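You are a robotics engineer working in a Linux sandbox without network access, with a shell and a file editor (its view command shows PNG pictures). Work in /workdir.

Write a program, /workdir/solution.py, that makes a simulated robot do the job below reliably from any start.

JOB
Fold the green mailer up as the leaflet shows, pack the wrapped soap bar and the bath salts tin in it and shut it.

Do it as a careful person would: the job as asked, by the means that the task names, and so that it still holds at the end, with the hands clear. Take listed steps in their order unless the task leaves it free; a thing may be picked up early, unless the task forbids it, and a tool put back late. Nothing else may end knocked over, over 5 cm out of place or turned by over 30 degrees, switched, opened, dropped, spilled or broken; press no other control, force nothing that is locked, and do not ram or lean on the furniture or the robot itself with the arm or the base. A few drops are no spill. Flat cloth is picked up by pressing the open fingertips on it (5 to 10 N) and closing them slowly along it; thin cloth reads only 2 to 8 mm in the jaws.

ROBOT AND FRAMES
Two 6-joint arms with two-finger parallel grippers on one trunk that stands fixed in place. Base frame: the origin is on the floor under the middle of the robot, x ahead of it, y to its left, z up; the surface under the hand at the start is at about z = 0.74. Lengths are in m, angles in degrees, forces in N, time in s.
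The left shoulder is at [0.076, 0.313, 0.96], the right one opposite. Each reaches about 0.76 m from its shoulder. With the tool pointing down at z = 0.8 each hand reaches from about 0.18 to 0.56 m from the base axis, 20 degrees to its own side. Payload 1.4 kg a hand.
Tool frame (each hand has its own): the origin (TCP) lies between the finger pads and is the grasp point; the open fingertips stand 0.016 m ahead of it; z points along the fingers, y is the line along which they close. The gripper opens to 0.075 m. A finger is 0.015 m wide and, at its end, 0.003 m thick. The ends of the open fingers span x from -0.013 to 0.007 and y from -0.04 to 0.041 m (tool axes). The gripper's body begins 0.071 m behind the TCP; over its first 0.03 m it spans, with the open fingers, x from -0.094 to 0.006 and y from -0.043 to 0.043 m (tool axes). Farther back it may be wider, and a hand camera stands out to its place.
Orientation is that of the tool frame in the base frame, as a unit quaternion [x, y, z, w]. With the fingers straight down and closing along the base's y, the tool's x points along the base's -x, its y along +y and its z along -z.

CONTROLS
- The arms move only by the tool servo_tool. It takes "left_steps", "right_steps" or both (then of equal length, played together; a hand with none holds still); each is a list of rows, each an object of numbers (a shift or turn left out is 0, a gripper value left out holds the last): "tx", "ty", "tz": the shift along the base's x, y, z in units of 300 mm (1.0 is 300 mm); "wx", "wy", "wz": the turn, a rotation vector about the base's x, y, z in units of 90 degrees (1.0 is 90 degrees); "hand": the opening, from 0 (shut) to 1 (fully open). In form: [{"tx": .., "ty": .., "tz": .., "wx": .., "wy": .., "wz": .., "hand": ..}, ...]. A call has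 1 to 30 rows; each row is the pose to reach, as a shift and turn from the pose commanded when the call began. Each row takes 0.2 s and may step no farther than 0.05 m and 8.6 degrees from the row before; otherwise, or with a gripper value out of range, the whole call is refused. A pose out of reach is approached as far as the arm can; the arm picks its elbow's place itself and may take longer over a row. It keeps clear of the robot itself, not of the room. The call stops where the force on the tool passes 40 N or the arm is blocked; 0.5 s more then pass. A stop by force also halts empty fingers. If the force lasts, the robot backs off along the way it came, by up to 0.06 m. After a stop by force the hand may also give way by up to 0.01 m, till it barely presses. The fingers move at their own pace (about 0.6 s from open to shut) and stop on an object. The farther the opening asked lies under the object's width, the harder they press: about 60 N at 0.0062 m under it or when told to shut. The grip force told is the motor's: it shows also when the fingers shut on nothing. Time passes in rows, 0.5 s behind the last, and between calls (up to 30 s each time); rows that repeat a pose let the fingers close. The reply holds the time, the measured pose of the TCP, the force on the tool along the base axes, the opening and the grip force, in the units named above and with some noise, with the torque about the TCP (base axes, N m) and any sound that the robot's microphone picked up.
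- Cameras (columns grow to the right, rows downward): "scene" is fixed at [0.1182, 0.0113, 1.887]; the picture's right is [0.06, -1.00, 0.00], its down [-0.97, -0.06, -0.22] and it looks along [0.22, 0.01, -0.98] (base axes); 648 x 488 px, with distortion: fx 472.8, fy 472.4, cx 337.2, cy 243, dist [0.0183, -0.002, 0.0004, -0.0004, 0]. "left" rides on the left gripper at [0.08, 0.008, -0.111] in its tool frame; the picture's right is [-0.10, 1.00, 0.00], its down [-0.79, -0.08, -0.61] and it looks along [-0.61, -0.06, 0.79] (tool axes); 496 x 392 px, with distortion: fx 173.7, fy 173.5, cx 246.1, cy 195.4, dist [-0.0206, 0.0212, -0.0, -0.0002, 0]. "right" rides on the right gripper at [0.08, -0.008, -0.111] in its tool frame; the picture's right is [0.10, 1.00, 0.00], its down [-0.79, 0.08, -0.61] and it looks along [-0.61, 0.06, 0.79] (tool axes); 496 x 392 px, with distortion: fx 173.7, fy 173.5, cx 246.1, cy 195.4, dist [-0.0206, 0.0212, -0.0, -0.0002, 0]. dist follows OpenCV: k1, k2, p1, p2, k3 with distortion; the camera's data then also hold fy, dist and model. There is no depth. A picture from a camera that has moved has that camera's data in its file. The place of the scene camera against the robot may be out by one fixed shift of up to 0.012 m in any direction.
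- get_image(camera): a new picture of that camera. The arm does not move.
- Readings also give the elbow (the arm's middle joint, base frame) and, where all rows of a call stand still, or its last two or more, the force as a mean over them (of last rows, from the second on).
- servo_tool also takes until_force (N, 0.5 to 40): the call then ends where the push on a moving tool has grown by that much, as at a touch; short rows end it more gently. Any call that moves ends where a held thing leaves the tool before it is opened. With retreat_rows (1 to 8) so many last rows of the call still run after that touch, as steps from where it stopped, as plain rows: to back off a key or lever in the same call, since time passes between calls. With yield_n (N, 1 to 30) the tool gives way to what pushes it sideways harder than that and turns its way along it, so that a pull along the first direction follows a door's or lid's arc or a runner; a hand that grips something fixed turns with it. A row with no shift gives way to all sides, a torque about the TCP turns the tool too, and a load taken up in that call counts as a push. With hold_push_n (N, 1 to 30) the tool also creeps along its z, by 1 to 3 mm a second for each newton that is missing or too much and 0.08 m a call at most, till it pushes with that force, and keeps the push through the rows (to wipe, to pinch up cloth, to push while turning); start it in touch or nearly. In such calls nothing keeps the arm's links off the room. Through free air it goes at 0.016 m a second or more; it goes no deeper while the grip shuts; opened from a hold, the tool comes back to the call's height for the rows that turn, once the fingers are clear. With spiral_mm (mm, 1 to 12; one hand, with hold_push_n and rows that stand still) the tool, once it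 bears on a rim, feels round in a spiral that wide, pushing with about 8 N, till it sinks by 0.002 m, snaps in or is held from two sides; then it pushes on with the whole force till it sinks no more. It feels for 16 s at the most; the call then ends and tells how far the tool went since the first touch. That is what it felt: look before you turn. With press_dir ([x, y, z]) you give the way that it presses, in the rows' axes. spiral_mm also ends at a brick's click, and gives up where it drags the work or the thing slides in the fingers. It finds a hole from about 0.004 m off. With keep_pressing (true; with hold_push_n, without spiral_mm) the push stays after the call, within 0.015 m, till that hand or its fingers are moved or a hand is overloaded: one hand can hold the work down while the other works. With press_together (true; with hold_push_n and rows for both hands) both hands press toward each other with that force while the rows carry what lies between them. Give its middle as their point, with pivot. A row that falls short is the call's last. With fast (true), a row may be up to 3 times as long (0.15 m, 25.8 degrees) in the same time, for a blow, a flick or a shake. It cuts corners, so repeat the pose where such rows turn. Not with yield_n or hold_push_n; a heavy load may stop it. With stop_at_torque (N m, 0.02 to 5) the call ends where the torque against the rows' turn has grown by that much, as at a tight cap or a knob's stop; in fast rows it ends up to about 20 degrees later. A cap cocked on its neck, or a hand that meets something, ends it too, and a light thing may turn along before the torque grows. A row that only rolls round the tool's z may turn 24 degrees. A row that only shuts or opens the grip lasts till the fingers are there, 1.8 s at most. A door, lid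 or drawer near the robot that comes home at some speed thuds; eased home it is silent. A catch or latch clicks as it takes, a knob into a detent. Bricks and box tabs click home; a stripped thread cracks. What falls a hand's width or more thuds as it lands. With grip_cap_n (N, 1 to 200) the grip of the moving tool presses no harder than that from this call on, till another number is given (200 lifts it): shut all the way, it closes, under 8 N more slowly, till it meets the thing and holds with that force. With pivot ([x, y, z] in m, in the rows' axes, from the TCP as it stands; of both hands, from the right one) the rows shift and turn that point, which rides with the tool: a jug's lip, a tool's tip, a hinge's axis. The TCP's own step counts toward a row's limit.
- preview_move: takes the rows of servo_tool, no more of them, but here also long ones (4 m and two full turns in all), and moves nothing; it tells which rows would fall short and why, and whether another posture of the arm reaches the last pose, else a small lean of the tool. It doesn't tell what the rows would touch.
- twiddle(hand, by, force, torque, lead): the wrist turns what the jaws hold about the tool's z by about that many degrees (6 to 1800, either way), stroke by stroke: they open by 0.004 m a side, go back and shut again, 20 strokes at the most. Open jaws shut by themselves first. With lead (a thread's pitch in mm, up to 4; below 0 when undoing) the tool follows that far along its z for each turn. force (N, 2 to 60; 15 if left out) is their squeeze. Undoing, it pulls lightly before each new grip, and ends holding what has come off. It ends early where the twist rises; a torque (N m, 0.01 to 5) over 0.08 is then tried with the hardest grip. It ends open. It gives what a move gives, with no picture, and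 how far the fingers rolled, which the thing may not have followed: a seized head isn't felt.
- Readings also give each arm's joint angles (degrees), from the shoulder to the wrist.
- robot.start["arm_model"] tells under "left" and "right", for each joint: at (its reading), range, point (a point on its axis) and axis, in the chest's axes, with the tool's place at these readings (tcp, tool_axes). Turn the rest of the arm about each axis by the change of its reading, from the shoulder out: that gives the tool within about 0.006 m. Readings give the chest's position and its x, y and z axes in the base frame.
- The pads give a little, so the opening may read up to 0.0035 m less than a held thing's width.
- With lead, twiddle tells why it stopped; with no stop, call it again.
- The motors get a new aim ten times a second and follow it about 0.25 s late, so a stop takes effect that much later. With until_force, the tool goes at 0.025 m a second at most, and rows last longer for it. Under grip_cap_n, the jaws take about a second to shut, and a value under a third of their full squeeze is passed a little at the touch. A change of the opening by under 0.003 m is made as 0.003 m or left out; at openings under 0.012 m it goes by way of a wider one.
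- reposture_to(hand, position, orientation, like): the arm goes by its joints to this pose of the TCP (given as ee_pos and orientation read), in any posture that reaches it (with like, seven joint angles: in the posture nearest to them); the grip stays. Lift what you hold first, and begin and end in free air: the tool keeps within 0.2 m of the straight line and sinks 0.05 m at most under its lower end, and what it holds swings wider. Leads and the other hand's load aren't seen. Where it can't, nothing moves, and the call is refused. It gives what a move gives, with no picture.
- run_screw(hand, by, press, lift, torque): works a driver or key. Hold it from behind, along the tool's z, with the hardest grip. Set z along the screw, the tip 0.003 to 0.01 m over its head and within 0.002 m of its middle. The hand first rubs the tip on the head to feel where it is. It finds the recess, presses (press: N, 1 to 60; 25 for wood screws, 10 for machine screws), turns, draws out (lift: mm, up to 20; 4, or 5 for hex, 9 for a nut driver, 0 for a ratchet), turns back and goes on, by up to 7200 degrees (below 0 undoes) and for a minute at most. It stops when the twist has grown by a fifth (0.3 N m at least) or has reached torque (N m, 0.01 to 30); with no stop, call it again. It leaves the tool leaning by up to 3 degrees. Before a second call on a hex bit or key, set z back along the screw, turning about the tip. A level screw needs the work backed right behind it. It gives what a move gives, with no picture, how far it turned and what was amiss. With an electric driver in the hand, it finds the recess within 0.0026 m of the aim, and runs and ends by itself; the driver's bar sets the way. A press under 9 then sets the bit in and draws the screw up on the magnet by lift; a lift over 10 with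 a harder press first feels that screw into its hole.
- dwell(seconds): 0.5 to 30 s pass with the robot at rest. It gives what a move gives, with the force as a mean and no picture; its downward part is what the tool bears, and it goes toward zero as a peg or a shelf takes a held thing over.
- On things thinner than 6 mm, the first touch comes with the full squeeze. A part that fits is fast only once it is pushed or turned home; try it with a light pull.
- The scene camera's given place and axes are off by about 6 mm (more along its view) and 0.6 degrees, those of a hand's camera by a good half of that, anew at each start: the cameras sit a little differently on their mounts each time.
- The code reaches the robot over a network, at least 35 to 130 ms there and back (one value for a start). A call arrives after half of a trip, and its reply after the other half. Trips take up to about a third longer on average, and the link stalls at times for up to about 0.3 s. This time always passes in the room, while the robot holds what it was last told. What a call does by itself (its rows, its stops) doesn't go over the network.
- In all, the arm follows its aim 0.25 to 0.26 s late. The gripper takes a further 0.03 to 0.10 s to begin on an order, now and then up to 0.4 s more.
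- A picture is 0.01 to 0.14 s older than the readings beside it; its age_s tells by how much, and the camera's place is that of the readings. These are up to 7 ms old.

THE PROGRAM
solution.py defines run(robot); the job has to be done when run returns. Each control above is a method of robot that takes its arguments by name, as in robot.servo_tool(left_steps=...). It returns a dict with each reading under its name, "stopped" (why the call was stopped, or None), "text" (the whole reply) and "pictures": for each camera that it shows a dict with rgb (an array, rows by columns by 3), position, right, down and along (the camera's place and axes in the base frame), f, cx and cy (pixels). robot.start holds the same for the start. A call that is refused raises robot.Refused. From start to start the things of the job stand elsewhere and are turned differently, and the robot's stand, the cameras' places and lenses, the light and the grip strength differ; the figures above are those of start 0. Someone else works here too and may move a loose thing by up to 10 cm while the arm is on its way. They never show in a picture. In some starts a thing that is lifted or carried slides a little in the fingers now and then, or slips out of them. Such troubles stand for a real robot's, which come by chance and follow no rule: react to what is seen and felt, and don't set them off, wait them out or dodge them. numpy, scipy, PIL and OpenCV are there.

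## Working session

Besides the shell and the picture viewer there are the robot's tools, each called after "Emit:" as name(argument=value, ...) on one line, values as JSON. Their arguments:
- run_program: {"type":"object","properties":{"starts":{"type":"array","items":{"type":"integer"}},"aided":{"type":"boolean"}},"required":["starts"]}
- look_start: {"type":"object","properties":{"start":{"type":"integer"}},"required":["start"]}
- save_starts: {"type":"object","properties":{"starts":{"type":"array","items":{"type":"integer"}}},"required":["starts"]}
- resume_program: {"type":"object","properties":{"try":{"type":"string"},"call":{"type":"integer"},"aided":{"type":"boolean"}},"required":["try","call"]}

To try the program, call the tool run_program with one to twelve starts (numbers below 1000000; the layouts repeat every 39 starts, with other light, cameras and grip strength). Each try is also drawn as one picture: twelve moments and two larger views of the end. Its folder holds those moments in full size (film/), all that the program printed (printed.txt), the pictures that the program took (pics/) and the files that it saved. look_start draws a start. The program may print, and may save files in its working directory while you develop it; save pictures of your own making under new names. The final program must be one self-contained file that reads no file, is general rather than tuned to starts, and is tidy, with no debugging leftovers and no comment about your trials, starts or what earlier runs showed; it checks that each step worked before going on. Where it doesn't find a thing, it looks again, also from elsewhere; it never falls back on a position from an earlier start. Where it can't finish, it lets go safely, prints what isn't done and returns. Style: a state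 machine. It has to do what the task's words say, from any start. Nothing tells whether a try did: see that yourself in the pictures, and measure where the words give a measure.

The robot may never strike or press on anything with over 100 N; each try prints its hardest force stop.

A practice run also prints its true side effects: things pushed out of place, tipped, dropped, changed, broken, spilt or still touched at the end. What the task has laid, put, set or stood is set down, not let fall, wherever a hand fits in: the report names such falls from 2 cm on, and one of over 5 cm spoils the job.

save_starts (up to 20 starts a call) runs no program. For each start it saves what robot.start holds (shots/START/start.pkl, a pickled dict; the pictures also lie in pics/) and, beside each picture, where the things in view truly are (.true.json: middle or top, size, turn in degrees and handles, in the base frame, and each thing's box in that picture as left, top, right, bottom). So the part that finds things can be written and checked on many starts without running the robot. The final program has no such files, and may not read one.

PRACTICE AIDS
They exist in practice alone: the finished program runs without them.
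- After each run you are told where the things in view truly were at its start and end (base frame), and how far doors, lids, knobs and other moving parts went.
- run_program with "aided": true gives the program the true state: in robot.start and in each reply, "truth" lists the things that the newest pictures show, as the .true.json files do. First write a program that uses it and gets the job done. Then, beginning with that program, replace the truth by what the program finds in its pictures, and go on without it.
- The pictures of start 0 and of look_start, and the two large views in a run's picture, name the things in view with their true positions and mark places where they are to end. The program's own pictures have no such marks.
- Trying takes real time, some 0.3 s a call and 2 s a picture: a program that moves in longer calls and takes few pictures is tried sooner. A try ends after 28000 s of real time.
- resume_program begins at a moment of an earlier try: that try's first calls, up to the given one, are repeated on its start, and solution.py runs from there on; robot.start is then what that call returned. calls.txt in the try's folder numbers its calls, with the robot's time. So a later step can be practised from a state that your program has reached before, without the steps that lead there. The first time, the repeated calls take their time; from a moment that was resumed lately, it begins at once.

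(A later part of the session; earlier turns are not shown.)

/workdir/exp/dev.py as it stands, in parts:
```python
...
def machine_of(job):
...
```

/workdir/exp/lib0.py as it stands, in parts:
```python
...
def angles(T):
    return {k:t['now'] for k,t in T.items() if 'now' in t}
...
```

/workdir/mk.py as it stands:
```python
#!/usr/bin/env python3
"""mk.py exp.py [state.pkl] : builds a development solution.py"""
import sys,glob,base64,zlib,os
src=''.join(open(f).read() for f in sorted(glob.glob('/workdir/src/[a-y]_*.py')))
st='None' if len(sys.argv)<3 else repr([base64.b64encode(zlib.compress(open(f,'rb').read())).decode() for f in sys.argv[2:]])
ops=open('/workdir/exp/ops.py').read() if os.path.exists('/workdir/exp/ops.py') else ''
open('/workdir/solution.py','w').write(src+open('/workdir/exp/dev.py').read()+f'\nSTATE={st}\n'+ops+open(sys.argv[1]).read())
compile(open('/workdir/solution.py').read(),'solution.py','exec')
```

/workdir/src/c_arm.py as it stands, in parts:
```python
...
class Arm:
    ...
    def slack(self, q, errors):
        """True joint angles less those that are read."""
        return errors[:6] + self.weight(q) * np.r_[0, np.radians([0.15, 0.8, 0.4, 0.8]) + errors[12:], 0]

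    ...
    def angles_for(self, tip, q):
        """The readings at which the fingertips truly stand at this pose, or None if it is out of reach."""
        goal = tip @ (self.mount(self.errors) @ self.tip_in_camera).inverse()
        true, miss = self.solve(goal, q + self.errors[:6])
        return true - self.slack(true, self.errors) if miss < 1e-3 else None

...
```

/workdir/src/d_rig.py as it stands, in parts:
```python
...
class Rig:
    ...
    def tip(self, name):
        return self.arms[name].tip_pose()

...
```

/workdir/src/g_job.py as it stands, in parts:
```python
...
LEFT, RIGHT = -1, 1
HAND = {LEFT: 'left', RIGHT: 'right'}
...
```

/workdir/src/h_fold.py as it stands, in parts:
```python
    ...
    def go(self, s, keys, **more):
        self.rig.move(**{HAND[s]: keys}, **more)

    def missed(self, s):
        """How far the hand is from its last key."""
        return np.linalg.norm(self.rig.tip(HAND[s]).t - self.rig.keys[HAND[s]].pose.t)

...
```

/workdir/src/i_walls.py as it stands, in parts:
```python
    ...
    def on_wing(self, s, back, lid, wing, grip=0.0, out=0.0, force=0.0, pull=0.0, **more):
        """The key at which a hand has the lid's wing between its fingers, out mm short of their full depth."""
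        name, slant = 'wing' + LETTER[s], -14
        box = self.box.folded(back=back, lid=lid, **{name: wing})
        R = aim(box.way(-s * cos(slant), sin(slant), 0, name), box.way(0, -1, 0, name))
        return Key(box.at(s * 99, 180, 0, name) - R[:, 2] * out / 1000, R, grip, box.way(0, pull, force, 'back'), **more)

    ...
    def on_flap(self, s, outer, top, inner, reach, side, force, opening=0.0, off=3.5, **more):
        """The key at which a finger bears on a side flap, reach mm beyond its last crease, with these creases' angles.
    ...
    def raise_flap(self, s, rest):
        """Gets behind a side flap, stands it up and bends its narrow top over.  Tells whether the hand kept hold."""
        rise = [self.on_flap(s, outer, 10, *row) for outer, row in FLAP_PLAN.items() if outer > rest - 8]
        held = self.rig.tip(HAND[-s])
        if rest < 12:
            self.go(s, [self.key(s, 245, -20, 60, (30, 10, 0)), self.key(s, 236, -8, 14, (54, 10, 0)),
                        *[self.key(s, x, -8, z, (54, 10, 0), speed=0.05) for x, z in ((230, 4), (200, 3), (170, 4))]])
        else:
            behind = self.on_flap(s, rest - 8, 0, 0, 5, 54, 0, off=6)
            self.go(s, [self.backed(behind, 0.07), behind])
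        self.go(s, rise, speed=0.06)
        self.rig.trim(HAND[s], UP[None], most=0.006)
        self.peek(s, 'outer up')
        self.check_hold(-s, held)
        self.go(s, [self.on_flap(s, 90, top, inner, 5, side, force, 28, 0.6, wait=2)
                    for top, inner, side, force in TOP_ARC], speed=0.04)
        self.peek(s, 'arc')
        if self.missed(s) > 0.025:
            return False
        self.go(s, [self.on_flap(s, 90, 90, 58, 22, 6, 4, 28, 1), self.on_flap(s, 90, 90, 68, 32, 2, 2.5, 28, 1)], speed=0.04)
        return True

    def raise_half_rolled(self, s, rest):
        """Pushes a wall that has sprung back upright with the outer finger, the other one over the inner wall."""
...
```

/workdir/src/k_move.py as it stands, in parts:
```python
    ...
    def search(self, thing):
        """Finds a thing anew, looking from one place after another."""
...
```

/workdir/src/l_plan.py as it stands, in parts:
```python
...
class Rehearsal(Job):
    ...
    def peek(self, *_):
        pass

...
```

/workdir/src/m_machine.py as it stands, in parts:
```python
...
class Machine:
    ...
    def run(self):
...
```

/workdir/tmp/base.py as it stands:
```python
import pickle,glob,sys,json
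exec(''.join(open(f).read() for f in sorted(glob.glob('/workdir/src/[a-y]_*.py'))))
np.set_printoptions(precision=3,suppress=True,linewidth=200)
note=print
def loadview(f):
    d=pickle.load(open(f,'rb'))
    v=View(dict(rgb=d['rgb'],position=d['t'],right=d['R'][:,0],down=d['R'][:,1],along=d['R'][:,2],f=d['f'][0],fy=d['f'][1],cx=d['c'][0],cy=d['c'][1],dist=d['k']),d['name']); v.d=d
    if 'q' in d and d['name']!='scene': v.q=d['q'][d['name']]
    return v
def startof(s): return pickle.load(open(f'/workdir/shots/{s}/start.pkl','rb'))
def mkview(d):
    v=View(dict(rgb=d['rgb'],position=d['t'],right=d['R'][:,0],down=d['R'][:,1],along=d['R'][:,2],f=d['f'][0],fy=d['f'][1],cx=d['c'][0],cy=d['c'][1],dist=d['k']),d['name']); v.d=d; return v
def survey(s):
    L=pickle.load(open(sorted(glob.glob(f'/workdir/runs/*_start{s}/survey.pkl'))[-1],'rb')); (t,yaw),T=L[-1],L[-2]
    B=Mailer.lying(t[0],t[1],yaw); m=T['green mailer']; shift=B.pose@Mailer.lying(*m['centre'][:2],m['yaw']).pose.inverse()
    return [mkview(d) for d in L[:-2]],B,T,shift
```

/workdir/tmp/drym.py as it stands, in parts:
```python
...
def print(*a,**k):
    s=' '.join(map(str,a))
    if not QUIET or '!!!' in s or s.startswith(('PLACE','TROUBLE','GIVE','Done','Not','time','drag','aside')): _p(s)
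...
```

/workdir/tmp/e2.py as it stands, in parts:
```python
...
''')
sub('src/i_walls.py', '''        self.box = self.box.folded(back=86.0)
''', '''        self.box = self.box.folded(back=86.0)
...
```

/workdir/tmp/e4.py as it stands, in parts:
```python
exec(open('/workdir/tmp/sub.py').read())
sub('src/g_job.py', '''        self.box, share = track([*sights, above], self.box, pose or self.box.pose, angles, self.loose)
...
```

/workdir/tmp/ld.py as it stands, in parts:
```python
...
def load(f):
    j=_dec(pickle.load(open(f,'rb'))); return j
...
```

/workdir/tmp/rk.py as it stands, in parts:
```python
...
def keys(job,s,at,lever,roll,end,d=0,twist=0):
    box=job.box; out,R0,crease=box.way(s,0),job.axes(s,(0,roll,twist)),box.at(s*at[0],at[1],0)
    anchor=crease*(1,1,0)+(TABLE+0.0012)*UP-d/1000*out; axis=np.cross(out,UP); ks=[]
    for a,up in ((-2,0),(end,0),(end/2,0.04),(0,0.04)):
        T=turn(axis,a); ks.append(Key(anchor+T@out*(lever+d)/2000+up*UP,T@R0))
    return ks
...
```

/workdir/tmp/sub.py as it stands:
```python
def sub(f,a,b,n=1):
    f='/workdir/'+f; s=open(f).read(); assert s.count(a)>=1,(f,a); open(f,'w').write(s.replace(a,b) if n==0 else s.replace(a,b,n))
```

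```bash
cd /workdir && for s in 41 39; do sed -n '/STEP lift the right flap 1/,/STEP roll the right wall in 3/p' runs/137_start$s/log.txt | grep -v SAVED | sed -E 's/ (ear|wing|lid)[A-Z]*\*?=[-0-9()+]+//g; s/ tip \[[^]]*\]//; s/ +/ /g' | cut -c1-190 | head -42; echo; done
```

```text
STEP lift the right flap 1
[283] SEE 0.90 2.8s at [0.382 0. ] -86.7 off [-0.3 -1.1 0.1] err [ 0.6 -0.4 0.1] tilt 0 front=90 back=73
 [286] tipped right box [178.6 -36.5 18.1] err [ 0.7 -2.9 -2.1] [-0.3 0.2 0.5] F [-2.6, -5.4, 16.6] w 0.0583
[295] SEE 0.91 9.5s at [0.381 0.002] -86.9 off [-1.1 1. -0.2] err [ 0.5 -0.3 -0. ] tilt 0 front=90 back=73 topR*=-2(-1) innerR*=18(+3)
STEP roll the right wall in 1
[302] SEE 0.85 3.4s at [0.384 0.002] -86.9 off [3.4 0.2 0. ] err [ 1. -0.2 0.1] tilt 0 front=90(-2) back=74(+3) topR=-2(-1) innerR=19(+4)
 [303] touch up right box [80. 59.4 23.8] err [ 0. -2. -6.8] [-0.5 0.1 -0.5] F [7.2, -3.2, -4.6] w 0.0
 [303] PIN left box [-53.7 -60.3 41.6] err [-1.7 1.6 -0.4] [ 0.3 0.8 -0.1] F [-1.1, 1.9, 16.7] w 0.0014
[307] SEE 0.88 3.6s at [0.384 0.002] -87.2 off [-0.6 -0.2 -0.3] err [1.3 0.7 0.5] tilt 0 front=89(-2) back=93(+2) topR=-3(-2) innerR=19(+4)
 [309] outer up right box [ 96.4 -10.6 62.1] err [-4.6 0.4 -0. ] [0.8 1. 0.2] F [0.4, -3.7, -2.1] w 0.0281
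 [309] PIN left box [-53.5 -59.6 41.6] err [-1.3 1.6 -0.4] [0.4 1. 0.4] F [0.1, 0.1, 15.9] w 0.0014
 [310] arc right box [101.2 -11.5 53.3] err [-4. -5.5 -1.6] [-0.3 1.5 -0.1] F [-2.6, 3.6, 10.8] w 0.0288
 [310] PIN left box [-53.4 -59.6 41.6] err [-1.4 1.5 -0.4] [0.4 1.2 0.3] F [-1.9, 2.1, 18.0] w 0.0014
 [312] rolled right box [77.3 -5.9 14.2] err [2. 2.8 2.2] [ 0.8 -0.6 -0. ] F [-5.0, -3.6, 1.7] w 0.0281
 [312] PIN left box [-53.3 -59.7 41.6] err [-1.4 1.5 -0.4] [0.3 1.1 0.4] F [-1.0, 1.1, 16.8] w 0.0014
 [313] pinched right box [87.5 -6.4 9.8] err [ 1.6 0.6 -0.2] [ 0.4 -0.1 0.1] F [0.2, 1.4, -0.6] w 0.0058
 [313] PIN left box [-53.3 -59.8 41.6] err [-1.6 1.5 -0.4] [0.3 1.3 0.3] F [0.0, 1.7, 16.6] w 0.0014
 [317] dragged right box [89.3 -4.8 45.3] err [ 3.2 -1.2 -2.7] [-0.1 -0.6 -0.2] F [-0.6, -0.8, 4.7] w 0.0065
 [317] PIN left box [-53.9 -65.4 41.8] err [-5.8 1.6 -0.1] [-0.1 1.4 0.3] F [1.3, -0.8, 13.2] w 0.0014
 [321] dragged right box [87.5 -7.8 24. ] err [0.2 0.5 2. ] [ 0.1 -0.2 -0.1] F [0.3, -0.6, 4.2] w 0.0065
 [321] PIN left box [-53.6 -67.8 41.7] err [-6.7 1.2 0. ] [-0.2 1.8 0.1] F [1.2, 0.1, 12.8] w 0.0014
 [325] dragged right box [88. -5.7 48.1] err [2.3 0.1 0.1] [ 0.2 -1. -0.2] F [2.7, 0.9, 4.4] w 0.0058
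 [325] PIN left box [-53.1 -68.9 41.4] err [-6.3 0.8 -0.1] [-0.2 1.9 -0.1] F [0.9, -0.9, 14.9] w 0.0014
 [329] dragged right box [87.6 -7.4 49. ] err [ 0.5 0.5 -1. ] [-0.2 -0. -0. ] F [1.4, 2.1, 4.2] w 0.0058
 [329] PIN left box [-52.7 -65.4 41.5] err [-5.8 0.5 -0.3] [0. 2.1 0. ] F [-2.2, 1.5, 17.5] w 0.0014
[337] SEE 0.83 12.9s at [0.384 0.003] -86.8 off [0.1 1.1 0.4] err [0.4 0.7 0.1] tilt 0 front=90(-1) back=88(+3) outerR*=50(-1) topR*=72(+31) innerR*=39(-32)
STEP roll the right wall in 2
 [339] outer up right box [ 74.9 -11.3 57.5] err [-1.4 0.5 0.6] [0.6 0.3 0.1] F [-0.8, -2.6, -2.7] w 0.036
 [339] PIN left box [-52.7 -59.9 41.3] err [-5. 1.1 -0.7] [0.2 1.9 0.1] F [-2.0, -0.1, 16.4] w 0.0014
 [341] rolled right box [78.9 -5.6 14.2] err [2.3 1.2 2.2] [ 0.1 -0.7 0.2] F [-4.5, -1.9, 1.5] w 0.0292
 [341] PIN left box [-52.7 -60.3 41.4] err [-5.3 1.1 -0.6] [0. 2. 0.] F [-1.8, 1.1, 15.8] w 0.0014
 [342] pinched right box [88.6 -7.9 7.7] err [ 0.2 -0.6 -2.3] [0.2 0. 0. ] F [2.7, 3.1, 0.0] w 0.0058
 [342] PIN left box [-52.7 -60.3 41.4] err [-5.3 1.1 -0.6] [0. 2. 0.] F [-1.6, 0.9, 15.8] w 0.0014
 [346] dragged right box [88.6 -6.9 44.6] err [ 1.1 -0.6 -3.4] [-0.3 -0.5 -0.3] F [1.6, 1.0, 2.1] w 0.0065
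 [346] PIN left box [-52.9 -65.5 41.7] err [-5.9 0.6 -0.2] [-0.1 1.6 -0.2] F [2.7, -2.6, 14.0] w 0.0014
 [350] dragged right box [88.5 -9.7 20.1] err [-1.7 -0.6 -1.9] [ 0.1 -0.2 -0.3] F [-1.3, -0.4, 5.5] w 0.0065
 [350] PIN left box [-52.8 -67.5 41.4] err [-6.4 0.4 -0.3] [-0.2 1.4 -0.2] F [1.7, -1.6, 14.1] w 0.0014
 [354] dragged right box [88.5 -6. 46.4] err [ 2.1 -0.4 -1.6] [-0.2 -0.8 -0.3] F [-0.9, -0.9, 4.5] w 0.0058
 [354] PIN left box [-53.1 -68.3 41.5] err [-5.8 0.8 0. ] [-0.5 1.4 -0.3] F [0.5, -1.7, 14.7] w 0.0014
 [358] dragged right box [89. -6.9 48.1] err [ 1.1 -0.9 -1.9] [-0.1 -0.3 -0.3] F [-1.8, 0.3, 3.8] w 0.0058
 [358] PIN left box [-52.3 -65. 41.4] err [-5.4 0. -0.4] [-0.3 1.9 -0.2] F [-2.5, 2.6, 20.0] w 0.0014
[366] SEE 0.83 11.3s at [0.384 0.003] -86.8 off [ 0.5 -0.1 0. ] err [0.9 0.7 0.1] tilt 0 front=90(-1) back=87(+3) outerR*=51(-1) topR*=54(+14) innerR*=58(-14)

STEP lift the right flap 1
[331] SEE 0.97 2.6s at [0.384 0.007] -86.1 off [0.3 1.1 0.1] err [1.6 1.2 0.2] tilt 0 front=89 back=71
 [334] tipped right box [176.6 -36.2 17.5] err [ 0.9 -0.8 -2.7] [0. 0.3 0.2] F [-1.0, -5.8, 16.1] w 0.0576
[343] SEE 0.97 8.5s at [0.383 0.011] -85.5 off [-1.5 3.5 0.6] err [ 2.1 0.7 -0.1] tilt 0 front=89 back=72 topR*=1(+1) innerR*=14(-1)
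STEP roll the right wall in 1
[350] SEE 0.94 3.2s at [0.384 0.01 ] -85.8 off [ 1.1 -0.9 -0.3] err [ 2.1 0.8 -0.3] tilt 0 front=90(-1) back=73(+2) topR=1(+1) innerR=15(+0)
 [351] touch up right box [79.6 60.8 23.8] err [ 1.4 -1.5 -6.8] [-0.8 0.1 -0.3] F [7.4, -1.3, -4.0] w 0.0
 [351] PIN left box [-55.1 -55.9 41.2] err [ 0.4 2.5 -0.8] [0.8 0.4 0.1] F [-3.1, 2.1, 17.7] w 0.0016
[355] SEE 0.93 2.8s at [0.383 0.01 ] -86.0 off [-0.6 0. -0.3] err [1.5 0.9 0.1] tilt 0 front=91(-1) back=93(+1) topR=0(+1) innerR=14(-0)
 [357] outer up right box [ 96.7 -10.1 62.6] err [-4. 0. 0.5] [1. 0.7 0.4] F [0.0, -3.1, -1.7] w 0.028
 [357] PIN left box [-54.2 -55.2 41.2] err [ 0.9 1.9 -0.8] [0.7 0.4 0.2] F [-2.6, 2.0, 16.8] w 0.0016
 [358] arc right box [101.4 -12.7 47.3] err [-5. -5.9 -7.5] [-0.8 1.9 -0.5] F [-1.4, 4.3, 7.9] w 0.0286
 [358] PIN left box [-54.1 -55.6 41.2] err [ 0.4 1.7 -0.8] [0.6 0.5 0.2] F [-2.8, 1.7, 18.1] w 0.0016
 [360] rolled right box [77.9 -5.7 13.3] err [2.2 2.2 1.3] [ 0.6 -0.8 -0.1] F [-3.2, -3.5, 2.0] w 0.028
 [360] PIN left box [-54.1 -55.6 41.2] err [ 0.5 1.7 -0.8] [0.6 0.5 0.3] F [-1.9, 1.6, 17.7] w 0.0016
 [361] pinched right box [87.1 -7.7 9.3] err [ 0.2 0.9 -0.7] [-0.1 -0.4 0.1] F [3.8, 2.4, 0.4] w 0.0058
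 [361] PIN left box [-53.9 -55.6 41.2] err [ 0.4 1.6 -0.8] [0.6 0.5 0.3] F [-3.3, 1.5, 17.5] w 0.0016
 [365] dragged right box [86.8 -9.2 44.4] err [-1.3 1.1 -3.6] [ 0.1 -0. 0.1] F [-1.2, -1.1, 1.6] w 0.0062
 [365] PIN left box [-54.8 -60.3 41. ] err [-0.8 2.7 -0.9] [0.2 0.1 0.6] F [0.1, -0.2, 13.6] w 0.0016
 [369] dragged right box [88. -8.7 24.6] err [-0.7 -0. 2.6] [ 0.2 -0.1 -0. ] F [-3.4, 0.0, 4.6] w 0.0062
 [369] PIN left box [-54.9 -62.6 40.5] err [-1.7 2.8 -1.1] [0.3 0.2 0.5] F [0.9, 1.2, 13.8] w 0.0016
 [373] dragged right box [88.2 -4.9 46.1] err [ 3.1 0. -1.9] [ 0. -1.1 -0.1] F [-0.4, -0.6, 2.7] w 0.0058
 [373] PIN left box [-55.2 -62.8 40.4] err [-0.4 3.2 -1.1] [ 0.2 -0.3 0.8] F [1.3, -0.5, 13.3] w 0.0016
 TEXT 377 heard: click, click
 [377] dragged right box [88.7 -6.9 46.7] err [ 1.1 -0.7 -3.3] [-0.1 -0.3 -0.2] F [-2.7, -0.3, 1.6] w 0.006
 [377] PIN left box [-54.5 -59.2 40.9] err [ 0.3 2.5 -0.9] [0.6 0.3 0.6] F [-2.5, 2.2, 20.0] w 0.0016
[382] SEE 0.94 2.1s at [0.385 0.01 ] -85.5 off [2. 0.2 0.5] err [ 2.6 2.1 -0.1] tilt 0 front=89(-2) back=89(+2)
STEP lift the left flap 1
[387] SEE 0.95 2.2s at [0.385 0.01 ] -85.6 off [-0.1 -0.2 -0.1] err [ 1.4 2. -0.1] tilt 0 front=90(-2) back=89(+2)
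 [390] tipped left box [-176.6 -36.3 16.6] err [ 0.7 1. -3.7] [-0.5 -0.1 -0.4] F [-2.4, 6.9, 16.0] w 0.0578
[399] SEE 0.95 10.1s at [0.383 0.008] -86.9 off [-2.5 -2. -1.3] err [1.9 1.9 0.4] tilt 0 front=90(-1) back=89(+2) topL*=-0(+0) innerL*=14(+0)
STEP roll the left wall in 1
[406] SEE 0.93 2.7s at [0.381 0.008] -86.3 off [-1.7 0.1 0.6] err [ 1.3 1. -0. ] tilt 0 front=89(-2) back=89(+2) topL=0(+1) innerL=15(+0)
 [408] outer up left box [-95.9 -12. 62.5] err [-5.8 -1.5 0.4] [-0.9 1. -0.5] F [-1.5, 1.9, -3.3] w 0.028
 [408] PIN right box [ 54.8 -56.3 39.1] err [-1.9 -3.3 -2.9] [-0.9 0.3 -0.3] F [-3.8, 0.1, 9.2] w 0.0016
 [409] arc left box [-99.2 -13.2 44.9] err [-6.1 2.9 -9.9] [0.1 1.5 0.1] F [-1.9, -4.9, 6.7] w 0.0288
 [409] PIN right box [ 54.6 -56.2 39. ] err [-1.8 -3.1 -3. ] [-0.9 0.3 -0.3] F [-2.5, 2.0, 9.0] w 0.0016
 [411] rolled left box [-78.1 -5.6 13.9] err [ 2.5 -1.7 1.9] [-0.6 -0.6 0.2] F [-4.2, 1.6, 1.3] w 0.0282
 [411] PIN right box [ 54.7 -56.2 38.9] err [-1.9 -3.2 -3.1] [-0.9 0.4 -0.2] F [-2.7, 0.1, 10.5] w 0.0016
 [412] pinched left box [-85.5 -5.6 12.9] err [ 2.5 -2.3 2.9] [-0.6 -0.4 0.1] F [3.2, -2.9, 0.1] w 0.0056
 [412] PIN right box [ 54.8 -56. 38.8] err [-1.6 -3.3 -3.2] [-0.9 0.4 -0.2] F [-2.2, -0.2, 11.4] w 0.0016
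 TEXT 416 heard: click, click
```

```bash
cd /workdir && cat > tmp/e5.py <<'EOF'
exec(open('/workdir/tmp/sub.py').read())
sub('src/i_walls.py', '''        self.peek(s, 'arc')
        if self.missed(s) > 0.025:
''', '''        self.peek(s, 'arc')
        for force in (16, 19, 22):
            if self.rig.tip(HAND[s]).t[2] > self.rig.keys[HAND[s]].pose.t[2] - 0.005:
                self.go(s, self.on_flap(s, 90, 100, 45, 6, 14, force, 28, 0.6, wait=2), speed=0.04)
                self.peek(s, f'harder {force}')
        if self.missed(s) > 0.028:
''')
EOF
python3 tmp/e5.py && cat > exp/step.py <<'EOF'
PEEK=True
def main(job):
    m=machine_of(job); first=m.stages[0][0]; n=len(m.stages)
    choose=m.choose
    def ch():
        st=choose()
        return st if m.stages and m.stages[0][0] is first and m.tries[first]<1+getattr(job,'progress')[3] else None
    m.choose=ch; m.survey=ch
    m.run()
EOF
./mk.py exp/step.py runs/137_start41/state_295.pkl runs/137_start39/state_343.pkl && echo ok; for s in 53 56; do sed -n '/STEP fold the back wall up 1/,/STEP fold the front/p' runs/137_start$s/log.txt | grep -v "SAVED\|PIN" | sed -E 's/ tip \[[^]]*\]//; s/ +/ /g' | cut -c1-200 | head -12; done;  grep -B1 "STEP fold the back wall up 1" runs/137_start5[346]/log.txt | grep SEE | cut -c1-220
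```

```text
ok
STEP fold the back wall up 1
[168] SEE 0.82 1.4s at [0.379 0.035] -85.4 off [ 0.8 1.3 -0.3] err [ 0.1 0.8 -0. ] tilt 0 front=12(+2) back=29(+1) lid=-2(-1) wingL=22
TROUBLE the left hand cannot reach [0.533 0.213 0.836]
[185] SEE 0.86 9.1s at [0.376 0.035] -85.3 off [-2.8 -0.5 0.1] err [0.3 1.3 0.2] tilt 0 front=11(+2) back*=29(+2) lid*=-3 earBR*=0(-0) earBL*=0(-0) wingL*=22(+0)
PLACE [0.368 0.025 0.741] -78 0 9 room 9 here -1 gap 0.025
 [186] down left box [-190.8 -26.9 -0.1] err [-2. 0.7 -2.1] [-0.1 0.6 -0. ] F [0.5, 0.1, 8.8] w 0.0
 [186] down right box [190.6 -27.5 0. ] err [-2.4 -0.8 -2. ] [ 0. 0.2 -0.1] F [1.1, -0.2, 9.5] w 0.0
 [187] dragged left box [-178.9 -55.9 0.4] err [ 3.9 1.9 -0.5] [ 0.3 -0.5 -0.1] F [4.9, 0.3, 3.7] w 0.0
 [188] dragged right box [198.8 -16.4 -0.3] err [-4.3 2. -1.3] [0.4 0.7 0.2] F [-5.7, 0.0, 7.8] w 0.0
 [190] trimmed left box [-176.4 -61.5 0.4] err [ 1.7 0.6 -0.4] [-0.1 -0.3 0.1] F [4.1, 1.1, 3.9] w 0.0
 [190] trimmed right box [200.6 -12.4 -0.3] err [-6.9 3.7 -1.3] [ 0.4 1.3 -0.1] F [-6.8, 0.4, 8.4] w 0.0
[194] SEE 0.82 2.2s at [0.37 0.029] -79.7 off [ 2.1 3.6 -1.7] err [ 1. 1.4 -0.1] tilt 0 front=10 back=30 lid=-5 earBR=0(+0) earBL=0(-0) wingL=23(+1)
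STEP fold the back wall up 1
[187] SEE 0.93 1.5s at [0.369 0.012] -88.9 off [ 1.5 2.3 -0.3] err [ 0.6 2.7 -0.1] tilt 0 front=16(+2) back=29(+1) lid=-2 wingL=21
TROUBLE the left hand cannot reach [0.533 0.18 0.837]
[204] SEE 0.92 9.4s at [0.366 0.011] -88.8 off [-2.6 -0.8 0.1] err [ 0. 2. -0.] tilt 0 front=15 back*=29(+1) lid*=-3 earBR*=0(+0) earBL*=-0(-1) wingL*=22(-0)
PLACE [0.38 0.05 0.741] -82 9 9 room 9 here -1 gap 0.046
 [205] down left box [-189.6 -27.7 -0.3] err [-2.7 -0.4 -2.3] [0.1 0.6 0. ] F [1.2, -0.5, 8.3] w 0.0
 [205] down right box [189.9 -25.5 -0.1] err [-0.5 0.1 -2.1] [ 0.3 0. -0. ] F [0.4, -0.7, 9.2] w 0.0
 [206] dragged left box [-220.7 -35.8 0.1] err [-0.1 -3.6 -0.6] [-0.7 -0.2 0.3] F [2.5, -4.2, 4.7] w 0.0
 [206] dragged right box [159.6 4. -0.8] err [-7.5 -7.2 -1.7] [-1.1 1.2 0.1] F [-4.4, -3.8, 8.8] w 0.0
 [208] trimmed left box [-224.7 -36.8 0.1] err [-1.2 0.4 -0.6] [ 0. -0.1 0.2] F [3.0, -2.5, 4.6] w 0.0
 [208] trimmed right box [153.7 11.7 -0.7] err [-10.5 -11.6 -1.6] [-1.9 2.2 -0.2] F [-6.6, -5.2, 9.5] w 0.0
[212] SEE 0.94 2.0s at [0.378 0.044] -83.3 off [-2.3 -6.4 -1.3] err [ 0.6 2.4 -0.3] tilt 0 front=15 back=31 lid=-5 earBR=2(+2) earBL=-0(-1) wingL=21(-1)
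runs/137_start53/log.txt-[164] SEE 0.88 1.4s at [0.378 0.034] -85.1 off [ 0.7  0.  -0. ] err [1.3 0.5 0.3] tilt 0 front=11 back=30 lid=-4 wingL=21(-1)
runs/137_start54/log.txt-[187] SEE 0.94 1.5s at [0.376 0.008] -89.5 off [-0.6  0.5 -0. ] err [0.4 1.4 0.3] tilt 0 front=13 back=29 lid=-2 wingL=23(+1)
runs/137_start56/log.txt-[183] SEE 0.94 1.6s at [0.368 0.009] -88.6 off [0.1 0.5 0.1] err [ 1.1  2.5 -0.1] tilt 0 front=14 back=30 lid=-3 wingL=21(-1)
```

Emit:
resume_program(try="137_start41", call=295, aided=true)

```text
start 41: the program ran to its end; ended at 729 s after 56 calls; force stops 1, the hardest at 40 N; side effects: pillow box front is still touched; picture: runs/138_start41/film.png
truly, at the start (base frame, m): green mailer middle [0.414, 0.029, 0.741], turned -89.0 degrees; wrapped soap bar middle [0.535, 0.315, 0.749], turned -58.0 degrees; green mailer inside top [0.418, 0.029, 0.742], turned -89.0 degrees; bath salts tin middle [0.626, -0.187, 0.749], turned 180.0 degrees; green mailer left inner wall middle [0.411, 0.217, 0.741], turned to 0.0 degrees (shut 90.0, open 0.0); green mailer right inner wall middle [0.416, -0.159, 0.741], turned to 0.0 degrees (shut 90.0, open 0.0); green mailer left wall top middle [0.412, 0.184, 0.741], turned to 0.0 degrees (shut 90.0, open 0.0); green mailer right wall top middle [0.416, -0.127, 0.741], turned to 0.0 degrees (shut 90.0, open 0.0)
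truly, at the end (base frame, m): green mailer middle [0.388, 0.001, 0.741], turned -88.0 degrees; wrapped soap bar middle [0.519, 0.467, 0.749], turned 4.0 degrees; green mailer inside top [0.392, 0.001, 0.742], turned -88.0 degrees; bath salts tin middle [0.365, -0.47, 0.749], turned -172.0 degrees; green mailer left front ear middle [0.355, 0.089, 0.77], turned to 88.2 degrees (shut 90.0, open 0.0); green mailer front wall middle [0.333, -0.001, 0.772], turned to 91.2 degrees (shut 90.0, open 0.0); green mailer left back ear middle [0.418, 0.09, 0.771], turned to 90.2 degrees (shut 90.0, open 0.0); green mailer left outer wall middle [0.385, 0.123, 0.741], turned to 0.6 degrees (shut 90.0, open 0.0); green mailer right wall top middle [0.39, -0.088, 0.803], turned to 89.3 degrees (shut 90.0, open 0.0); green mailer back wall middle [0.445, 0.002, 0.772], turned to 87.6 degrees (shut 90.0, open 0.0); green mailer right outer wall middle [0.39, -0.09, 0.772], turned to 89.6 degrees (shut 90.0, open 0.0); green mailer right inner wall middle [0.39, -0.086, 0.773], turned to 91.2 degrees (shut 90.0, open 0.0); green mailer left inner wall middle [0.383, 0.189, 0.742], turned to 0.0 degrees (shut 90.0, open 0.0); green mailer right lid wing middle [0.484, -0.102, 0.847], turned to 0.1 degrees (shut 90.0, open 0.0); green mailer right back ear middle [0.423, -0.087, 0.771], turned to 89.5 degrees (shut 90.0, open 0.0); green mailer left lid wing middle [0.473, 0.108, 0.851], turned to 15.9 degrees (shut 90.0, open 0.0)
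truly, parts that move: green mailer left inner wall turns from 90 (shut) to 0 (open) degrees: 0 at the start, 0 to 0.1 on the way, 0 at the end; green mailer right inner wall turns from 90 (shut) to 0 (open) degrees: 0 at the start, 0 to 108 on the way, 91.2 at the end; green mailer left wall top turns from 90 (shut) to 0 (open) degrees: 0 at the start, -0.1 to 0 on the way, -0 at the end; green mailer right wall top turns from 90 (shut) to 0 (open) degrees: 0 at the start, -0.6 to 101.8 on the way, 89.3 at the end; green mailer left front ear turns from 90 (shut) to 0 (open) degrees: -0 at the start, -53.1 to 158.6 on the way, 88.2 at the end; green mailer left outer wall turns from 90 (shut) to 0 (open) degrees: -0 at the start, -0.1 to 1.2 on the way, 0.6 at the end; green mailer right front ear turns from 90 (shut) to 0 (open) degrees: -0 at the start, -58 to 161 on the way, 89.5 at the end; green mailer right outer wall turns from 90 (shut) to 0 (open) degrees: -0 at the start, -0.1 to 90.4 on the way, 89.6 at the end
```

```bash
cd /workdir; DROP="ear[FB][LR]|wing[LR]|lid|outerL" W=420 C=200 ./rs runs/138_start41 . 30 | sed 's/| PIN.*//'
```

```text
STEP roll the right wall in 1
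[302] SEE 0.86 [0.383 0.002] -86.8 err [0.4 -0.3 0.] innerR=19(+4)
[304] . touch up y-89.0 tilt 1 front=92 back=92 topR=-1 innerR=15 | [80.4 59. 23.] err [-0.3 -2.4 -7.6] F [6.8, -1.4, -4.9] w 0.0
 [304] PIN left box [-53.9 -60.4 41.1] err [-3.4 1.5 -0.9] F [-2.3, 1.6, 17.4] w 0.0014
[308] SEE 0.88 [0.382 0.001] -87.5 err [1.4 0.4 0.3] innerR=19(+4)
[311] . outer up y-88.0 front=92 back=88 outerR=90 topR=10 innerR=25 | [97.1 -11.9 61.3] err [-5.8 -0.4 -0.8] F [-0.6, -3.4, -1.4] w 0.0281
 [311] PIN left box [-53.5 -59.6 41.] err [-3.1 1.6 -1.] F [-1.0, 1.4, 15.0] w 0.0014
[313] . arc y-88.0 front=91 back=88 outerR=90 topR=73 innerR=36 | [100.7 -12.1 56.8] err [-4.6 -5. 2.] F [-2.8, 1.5, 14.1] w 0.0288
 [313] PIN left box [-53.4 -59.6 41.] err [-3.1 1.5 -1.] F [-2.2, -0.2, 15.7] w 0.0014
[315] . harder 16 y-88.0 front=91 back=88 outerR=88 topR=91 innerR=42 | [104.5 -13.6 53.4] err [-5.9 -9.1 0.2] F [-0.6, 5.0, 18.6] w 0.0292
 [315] PIN left box [-53.4 -59.6 41.] err [-3.1 1.5 -1.] F [-1.4, 0.2, 16.4] w 0.0014
[317] . harder 19 y-88.0 front=91 back=88 outerR=89 topR=102 innerR=62 | [103.6 -12.2 42.6] err [-4.5 -8.1 -10.6] F [0.2, 8.4, 12.0] w 0.0292
 [317] PIN left box [-53.3 -59.7 40.9] err [-3.1 1.4 -1.1] F [-2.2, 0.9, 15.5] w 0.0014
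[320] . rolled y-88.0 front=91 back=88 outerR=89 topR=100 innerR=58 | [79.2 -4.6 14.3] err [3.4 0.9 2.3] F [-4.4, -3.3, 0.8] w 0.0281
 [320] PIN left box [-53.4 -59.8 40.9] err [-3.2 1.5 -1.1] F [-0.6, 0.3, 15.8] w 0.0014
[322] . pinched y-88.0 front=91 back=88 outerR=90 topR=72 innerR=108 | [86.6 -5.8 13.4] err [2.1 1.5 3.4] F [0.2, 0.8, -0.5] w 0.0058
 [322] PIN left box [-53.4 -59.8 40.6] err [-3.2 1.5 -1.4] F [-0.7, 1.0, 16.4] w 0.0014
 TEXT 324 stopped in row 8 (left hand): the force on the tool passed its limit at 40 N (the readings are from after the stop)
[331] . dragged y-88.0 front=85 back=88 outerR=90 topR=76 innerR=98 | [86.5 -6.4 48.3] err [1.6 1.6 0.3] F [0.9, 0.2, 3.3] w 0.0076
 [331] PIN left box [-54.9 -65.1 40.5] err [-5.6 2.6 -1.4] F [1.8, -1.8, 11.4] w 0.0014
[336] . dragged y-89.0 front=83 back=88 outerR=90 topR=83 innerR=98 | [86.7 -8.4 24.7] err [-0.4 1.3 2.7] F [-1.6, -1.4, 4.4] w 0.0065
 [336] PIN left box [-54.9 -67.2 40.7] err [-6.2 2.6 -0.9] F [1.2, -1.7, 12.1] w 0.0014
[341] . dragged y-88.0 front=83 back=88 outerR=90 topR=84 innerR=96 | [86.2 -7.5 46.7] err [0.4 1.8 -1.3] F [-1.7, -0.1, 3.9] w 0.0065
 [341] PIN left box [-54.6 -68.2 40.5] err [-5.8 2.3 -1.] F [2.2, -1.2, 13.3] w 0.0014
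 TEXT 345 heard: click, click
[346] . dragged y-88.0 front=86 back=88 outerR=90 topR=89 innerR=91 | [86.8 -10.2 47.9] err [-2.2 1.1 -2.1] F [-3.2, -2.6, 3.5] w 0.0061
 [346] PIN left box [-53.9 -66. 40.5] err [-6.4 1.6 -1.4] F [-2.2, 2.0, 16.7] w 0.0014
[351] SEE 0.89 [0.381 0.003] -87.1 err [0.6 -0.1 0.] 
```

```bash
cd /workdir && cat src/a_geo.py src/b_cam.py src/c_arm.py
```

```text
import collections
import contextlib
import itertools
import re

import numpy as np
import cv2
from scipy.ndimage import median_filter, minimum_filter1d
from scipy.optimize import least_squares
from scipy.spatial.transform import Rotation

TABLE = 0.740                 # height of the table top
CARD = 0.002                  # thickness of the board
SIDES = ('left', 'right')
UP = np.array([0.0, 0.0, 1.0])
DOWN = np.diag([-1.0, 1.0, -1.0])      # fingers straight down, camera toward the robot


class Trouble(Exception):
    """A step did not work."""


class Moved(Trouble):
    """A loose thing is not where it should be."""


# ---------------------------------------------------------------- geometry

def vec(*a):
    return np.array(a, float)


def mm(*a):
    return np.array(a, float) / 1000


def unit(v):
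    return np.asarray(v, float) / (np.linalg.norm(v) + 1e-12)


def skew(a):
    return np.array([[0, -a[2], a[1]], [a[2], 0, -a[0]], [-a[1], a[0], 0]], float)


def spin(w):
    """Rotation matrix of a rotation vector."""
    return cv2.Rodrigues(np.asarray(w, float))[0]


def rotvec(R):
    return Rotation.from_matrix(R).as_rotvec()


def turn(axis, degrees):
    return spin(unit(axis) * np.radians(degrees))


def rx(degrees):
    return turn((1, 0, 0), degrees)


def ry(degrees):
    return turn((0, 1, 0), degrees)


def rz(degrees):
    return turn((0, 0, 1), degrees)


def wrap(degrees):
    return (degrees + 180) % 360 - 180


def heading(v):
    return np.degrees(np.arctan2(v[1], v[0]))


def aim(z, x):
    """The tool's axes with the fingers along z and the camera side toward x."""
    z = unit(z)
    x = unit(np.asarray(x, float) - z * np.dot(x, z))
    return np.column_stack([x, np.cross(z, x), z])


class Pose:
    """A rigid transform; pose @ pose chains them, pose(points) maps points."""

    def __init__(self, t=(0, 0, 0), R=None):
        self.t = np.array(t, float)
        self.R = np.eye(3) if R is None else R

    def __matmul__(self, other):
        return Pose(self.R @ other.t + self.t, self.R @ other.R)

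    def __call__(self, points):
        return points @ self.R.T + self.t

    def inverse(self):
        return Pose(-self.R.T @ self.t, self.R.T)

    def nudged(self, x):
        """Shifted by x[:3] and turned about its origin by x[3:], in the outer axes."""
        return Pose(self.t + x[:3], spin(x[3:]) @ self.R)

    def minus(self, other):
        return np.r_[self.t - other.t, rotvec(self.R @ other.R.T)]


def gap(a, b):
    """How far apart two poses are; a degree counts as 3 mm."""
    step = a.minus(b)
    return np.hypot(np.linalg.norm(step[:3]), 0.17 * np.linalg.norm(step[3:]))


def sin(degrees):
    return np.sin(np.radians(degrees))


def cos(degrees):
    return np.cos(np.radians(degrees))


# ---------------------------------------------------------------- pictures

TABLE_COLOUR = vec(122, 130, 121)       # every camera is balanced to show the table like this


def greenness(colour):
    return (colour[..., 1] - (colour[..., 0] + colour[..., 2]) / 2) / (colour.sum(-1) + 30)


def warmth(colour):
    return (colour[..., 0] - colour[..., 2]) / (colour.sum(-1) + 30)


class View:
    """A picture with its lens and its camera's pose."""

    def __init__(self, picture, name, gains=1.0):
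        self.name = name
        self.rgb = picture['rgb']
        self.h, self.w = self.rgb.shape[:2]
        axes = np.column_stack([picture['right'], picture['down'], picture['along']])
        self.told = Pose(picture['position'], Rotation.from_matrix(axes).as_matrix())
        self.pose = self.told
        self.f = vec(picture['f'], picture.get('fy', picture['f']))
        self.c = vec(picture['cx'], picture['cy'])
        self.k = np.array(picture.get('dist', np.zeros(5)), float)
        self.balance(gains)

    def balance(self, gains):
        self.colour = (self.rgb * gains).astype(np.float32)
        self.soft = cv2.GaussianBlur(self.colour, (0, 0), 0.7)
        self.green = greenness(self.soft)

    def lens(self, P):
        z = np.maximum(P[..., 2], 1e-3)
        x, y = np.clip(P[..., 0] / z, -2.2, 2.2), np.clip(P[..., 1] / z, -2.2, 2.2)
        r2, k = x * x + y * y, self.k
        g = 1 + r2 * (k[0] + r2 * (k[1] + r2 * k[4]))
        u = x * g + 2 * k[2] * x * y + k[3] * (r2 + 2 * x * x)
        v = y * g + k[2] * (r2 + 2 * y * y) + 2 * k[3] * x * y
        return np.stack([u, v], -1) * self.f + self.c

    def project(self, points, pose=None):
        pose = pose or self.pose
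        return self.lens((points - pose.t) @ pose.R)

    def inside(self, uv, border=0):
        return (uv >= border).all(-1) & (uv <= vec(self.w, self.h) - 1 - border).all(-1)

    def colours(self, grid):
        """The colours at a grid of points; black where they are out of view."""
        local = (grid - self.pose.t) @ self.pose.R
        uv = self.lens(local)
        return sample(self.soft, uv) * (self.inside(uv) & (local[..., 2] > 0.02))[..., None]


def sample(image, uv):
    """The image's values at an array of places of shape (rows, columns, 2)."""
    uv = uv.astype(np.float32)
    return cv2.remap(image, uv[..., 0], uv[..., 1], cv2.INTER_LINEAR, borderMode=cv2.BORDER_REPLICATE)


# ---------------------------------------------------------------- the arms

JOINTS = [0, 1, 3, 4, 5, 6]                       # the joints that exist, of the seven that are read
STIFFNESS = vec(80, 80, 80, 10, 10, 10)           # N m per radian
PLAY = np.radians([0.15, 0.04, 0.0, 0.05, 0.15, 0.13])
TIP = Pose(mm(0, 0, 16))                          # the end of the fingers, from the TCP
OPENING = 0.075
BODY_FRONT, BODY_TOP = 0.172, 0.852               # the robot's own platform, which the hands keep clear of
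HAND_BALLS = np.array([mm(0, 2, 0, 6), mm(0, -2, 0, 6), mm(-10, 16, -55, 8), mm(-10, -16, -55, 8), mm(80, 0, -127, 24),
                       mm(-10, 40, -90, 8), mm(-10, -40, -90, 8), mm(-90, 40, -90, 8), mm(-90, -40, -90, 8),
                       mm(-44, 0, -150, 38), mm(-44, 0, -250, 38)])
FINGERS = np.array([mm(x, side * np.interp(z, (0, 20, 40, 55), (2.5, 8, 15, 24)), -z)       # their skin, when shut
                    for z in range(0, 56, 2) for side in (-1, 1)
                    for x in np.linspace(np.interp(z, (0, 20, 40, 55), (-7, -26, -47, -72)), 6, 12)])


def hand_balls(tip, grip):
    """The middles and radii of balls that outline a hand with its fingertips at this pose."""
    middles = HAND_BALLS[:, :3].copy()
    middles[:4, 1] += np.sign(middles[:4, 1]) * (grip or 0) / 2
    return tip(middles), HAND_BALLS[:, 3]


class Arm:
    """One arm's kinematics, and the difference between where it is read to be and where it is."""

    def __init__(self, name, start):
        model, chest = start['arm_model'][name], np.array(start['chest position'])
        self.name = name
        self.side = 1 if name == 'left' else -1
        self.at = np.radians(model['at'])[JOINTS]
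        self.range = np.radians(model['range'])[JOINTS]
        self.points = np.array(model['point'])[JOINTS] + chest
        self.axes = np.array([unit(a) for a in np.array(model['axis'])[JOINTS]])
        self.cross = [skew(a) for a in self.axes]
        self.cross2 = [K @ K for K in self.cross]
        self.tcp = Pose(np.array(model['tcp']) + chest,
                        Rotation.from_matrix(np.transpose(model['tool_axes'])).as_matrix())
        self.ordered = self.reading(start)
        self.q = self.solve(self.ordered, self.at)[0]
        self.told_mount = self.ordered.inverse() @ View(start['pictures'][name], name).told
        self.lag = np.zeros(6)
        self.errors = np.zeros(16)                # joint zeros, camera mount, sag
        self.tip_in_camera = self.told_mount.inverse() @ TIP
        self.rest = self.solve(Pose((0.33, self.side * 0.18, 0.86), DOWN), self.q)[0]

    def reading(self, reply):
        return Pose(reply[self.name + '_ee_pos'], Rotation.from_quat(reply[self.name + '_orientation']).as_matrix())

    def chain(self, q):
        """The TCP's pose, and each joint's point and axis."""
        R, t, points, axes = np.eye(3), np.zeros(3), np.zeros((6, 3)), np.zeros((6, 3))
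        sines, cosines = np.sin(q - self.at), np.cos(q - self.at)
        for i in range(6):
            points[i], axes[i] = R @ self.points[i] + t, R @ self.axes[i]
            R = R @ (np.eye(3) + sines[i] * self.cross[i] + (1 - cosines[i]) * self.cross2[i])
            t = points[i] - R @ self.points[i]
        return Pose(t, R) @ self.tcp, points, axes

    def solve(self, goal, q):
        """Joint angles near q that put the TCP at the goal, and by how far they miss it."""
        q = q.copy()
        for _ in range(25):
            pose, points, axes = self.chain(q)
            miss = np.r_[goal.t - pose.t, 0.2 * cv2.Rodrigues(goal.R @ pose.R.T)[0].ravel()]
            if np.linalg.norm(miss) < 2e-5:
                break
            J = np.vstack([np.cross(axes, pose.t - points).T, 0.2 * axes.T])
            step = np.linalg.solve(J.T @ J + 1e-6 * np.eye(6), J.T @ miss)
            q += step * min(1, 0.3 / np.abs(step).max())
            q = np.clip(q, self.range[:, 0] - 0.5, self.range[:, 1] + 0.5)
            q[2] = max(q[2], 0.0)
        return q, np.linalg.norm(miss)

    def weight(self, q):
        """The share of a full load that gravity puts on each joint."""
        pose, points, axes = self.chain(q)
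        centres = np.array([(points[1] + points[2]) / 2, (points[2] + points[3]) / 2, points[4], pose(mm(-45, 0, -100))])
        masses = vec(1.5, 1.0, 0.7, 0.6)
        torque = [axes[j] @ np.cross(masses[k:] @ (centres[k:] - points[j]), -9.8 * UP)
                  for j, k in enumerate((0, 0, 1, 2, 3, 3))]
        return np.array(torque) / vec(1, 6, 4, 1, 1, 1)

    def slack(self, q, errors):
        """True joint angles less those that are read."""
        return errors[:6] + self.weight(q) * np.r_[0, np.radians([0.15, 0.8, 0.4, 0.8]) + errors[12:], 0]

    def mount(self, errors):
        return self.told_mount.nudged(errors[6:12])

    def camera_pose(self, q, lag, errors=None):
        errors = self.errors if errors is None else errors
        return self.chain(q + self.slack(q, errors) - PLAY * lag)[0] @ self.mount(errors)

    def tip_pose(self, q=None):
        """Where the fingertips truly are."""
        return self.camera_pose(self.q if q is None else q, self.lag) @ self.tip_in_camera

    def angles_for(self, tip, q):
        """The readings at which the fingertips truly stand at this pose, or None if it is out of reach."""
        goal = tip @ (self.mount(self.errors) @ self.tip_in_camera).inverse()
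        true, miss = self.solve(goal, q + self.errors[:6])
        return true - self.slack(true, self.errors) if miss < 1e-3 else None

    def room(self, q, grip, load):
        """What is left, with and without the order for this load: degrees to the joints' ends or mm to the platform."""
        if q is None:
            return -90.0
        rooms = []
        for angles in (q, q + self.give(q, load)) if load.any() else (q,):
            middles, radii = hand_balls(self.chain(angles)[0] @ TIP, grip)
            rooms += [np.degrees(np.minimum(angles - self.range[:, 0], self.range[:, 1] - angles).min()),
                      (np.degrees(angles[2]) - 10) / 2.5,                # a straight elbow pushes badly
                      1000 * (np.maximum(middles[:, 0] - BODY_FRONT, middles[:, 2] - BODY_TOP) - radii).min()]
        return min(rooms)

    def order_for(self, q, lag):
        """The order that leaves the joints at q, when each comes there in the sense of lag."""
        load = self.weight(q)
        friction = vec(0.30, 0.27, 0.0, 0.48, 0.58, 0.58) + vec(0, 0.58, 0.63, 0.25, 0.9, 0) * np.abs(load)
        droop = vec(0, 0.06, 0.04, 0.3, 1.1, 0) * load
        return q + np.radians(friction * lag - droop)

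    def give(self, q, load):
        """The joint orders beyond the arm's place that make the fingertips push with this force and torque."""
        pose, points, axes = self.chain(q)
        return (np.cross(axes, pose(TIP.t) - points) @ load[:3] + axes @ load[3:]) / STIFFNESS
```

```bash
cd /workdir && python3 - <<'EOF'
import glob,re
for d in sorted(glob.glob('runs/13[457]_start*')):
    L=open(d+'/log.txt').read().split('\n'); o=[]
    for i,l in enumerate(L):
        if l.startswith('STEP roll'): o.append(' | '+l.split()[3][0]+l.split()[-1]+' ')
        m=re.search(r'\] +(arc|dragged|\. arc|\. dragged) ',l)
        if m and o:
            ll=l if 'box' in l else L[i+1]
            b=np_=re.search(r'box \[([^]]*)\]',ll)
            if 'arc' in m[1]: o.append(f"z{float(b[1].split()[2]):.0f} ")
            elif abs(float(b[1].split()[0]))<100 and float(b[1].split()[2])>5: o.append('d')
        if 'heard' in l and 'click' in l: o.append('*'*l.count('click'))
    print(d[5:],''.join(o))
EOF
```

```text
134_start1 
134_start3  | r1 z52 **d | l1 z46 **d
134_start4  | r1 z47 **d | l1 z44 **d
134_start5  | r1 z44 ddd**d | l1 z45 **d
134_start6  | r1 z44 **d | l1 z47 **d
134_start7  | r1 z44 **d | l1 z42 **d
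135_start1  | r1 z43 **d | l1 z43 **d
135_start10  | r1 z45 **d | l1 z45 **d
135_start13  | r1 z45 **d | l1 z46 **d
135_start26  | r1 z43 **d | l1 z46 **d
135_start5  | r1 z19  | r2 z40 dddd | r3 dddd | r4 dddd | r5 dddd
135_start7  | r1 z46 **d | l1 z43 **d
135_start8  | r1 z55 **d | l1 z45 dd**d
135_start9  | r1 z44 **d | l1 z49 **d
137_start39  | r1 z47 ddd**d | l1 z45 **d
137_start41  | r1 z53 dddd | r2 dddd | r3 dddd | r4 dddd | r5 dddd
137_start44  | r1 z52 **d | l1 z47 d**d
137_start50  | r1 z44 ddd**d | l1 z46 **d
137_start51  | r1 z58 **d | l1 z46 **d
137_start53  | r1 z43 **d | l1 z46 **d
137_start54  | r1 z44 **d | l1 z45 **d
137_start55  | r1 z45 **d | l1 z46 **d
137_start56  | r1 z42 **d | l1 z46 **d
137_start57  | r1 z47 **d | l1 z45 **d
```

```bash
cd /workdir && cat > tmp/q2.py <<'EOF'
exec(open('/workdir/tmp/ld.py').read())
for f in ('runs/137_start53/state_164.pkl','runs/137_start56/state_183.pkl'):
    j=load(f); j.pinned=None
    back,lid,rest=(j.box.angles[n] for n in ('back','lid','wingL')); print(back,lid,rest)
    wing=max(rest,np.interp(back+lid,(10,40),(36,10))); arm=j.rig.arms['left']
    for out in (75,60,50,30,0):
        row=[]
        for w in (wing,wing+5,wing+10):
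            k=j.on_wing(LEFT,back,lid,w,0.032,out); q=arm.angles_for(k.pose,arm.rest)
            row.append((round(j.slack(LEFT,k)), None if q is None else int(np.minimum(q-arm.range[:,0],arm.range[:,1]-q).argmin())))
        print(out,round(wing),row,np.round(k.pose.t,3))
    print(np.degrees(arm.range).round().tolist())
EOF
OMP_NUM_THREADS=1 python3 tmp/q2.py
```

```text
30.4328523401234 -3.9455999895961997 20.559988831612877
75 22 [(0, 3), (14, 3), (18, 3)] [0.525 0.205 0.85 ]
60 22 [(7, 3), (16, 3), (19, 3)] [0.526 0.193 0.842]
50 22 [(11, 3), (17, 3), (20, 3)] [0.527 0.185 0.836]
30 22 [(14, 3), (18, 4), (21, 4)] [0.528 0.168 0.825]
0 22 [(17, 4), (20, 4), (22, 4)] [0.531 0.144 0.808]
[[-148.0, 173.0], [-88.0, 118.0], [2.0, 175.0], [-88.0, 88.0], [2.0, 178.0], [-118.0, 118.0]]
29.843171615348137 -2.9295288227423075 21.079768666621284
75 21 [(0, 3), (13, 3), (17, 3)] [0.524 0.172 0.849]
60 21 [(9, 3), (15, 3), (18, 3)] [0.524 0.16  0.841]
50 21 [(10, 3), (16, 3), (19, 4)] [0.525 0.151 0.835]
30 21 [(13, 4), (17, 4), (20, 4)] [0.525 0.135 0.824]
0 21 [(16, 4), (19, 4), (21, 4)] [0.526 0.11  0.808]
[[-148.0, 173.0], [-88.0, 118.0], [2.0, 175.0], [-88.0, 88.0], [2.0, 178.0], [-118.0, 118.0]]
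```

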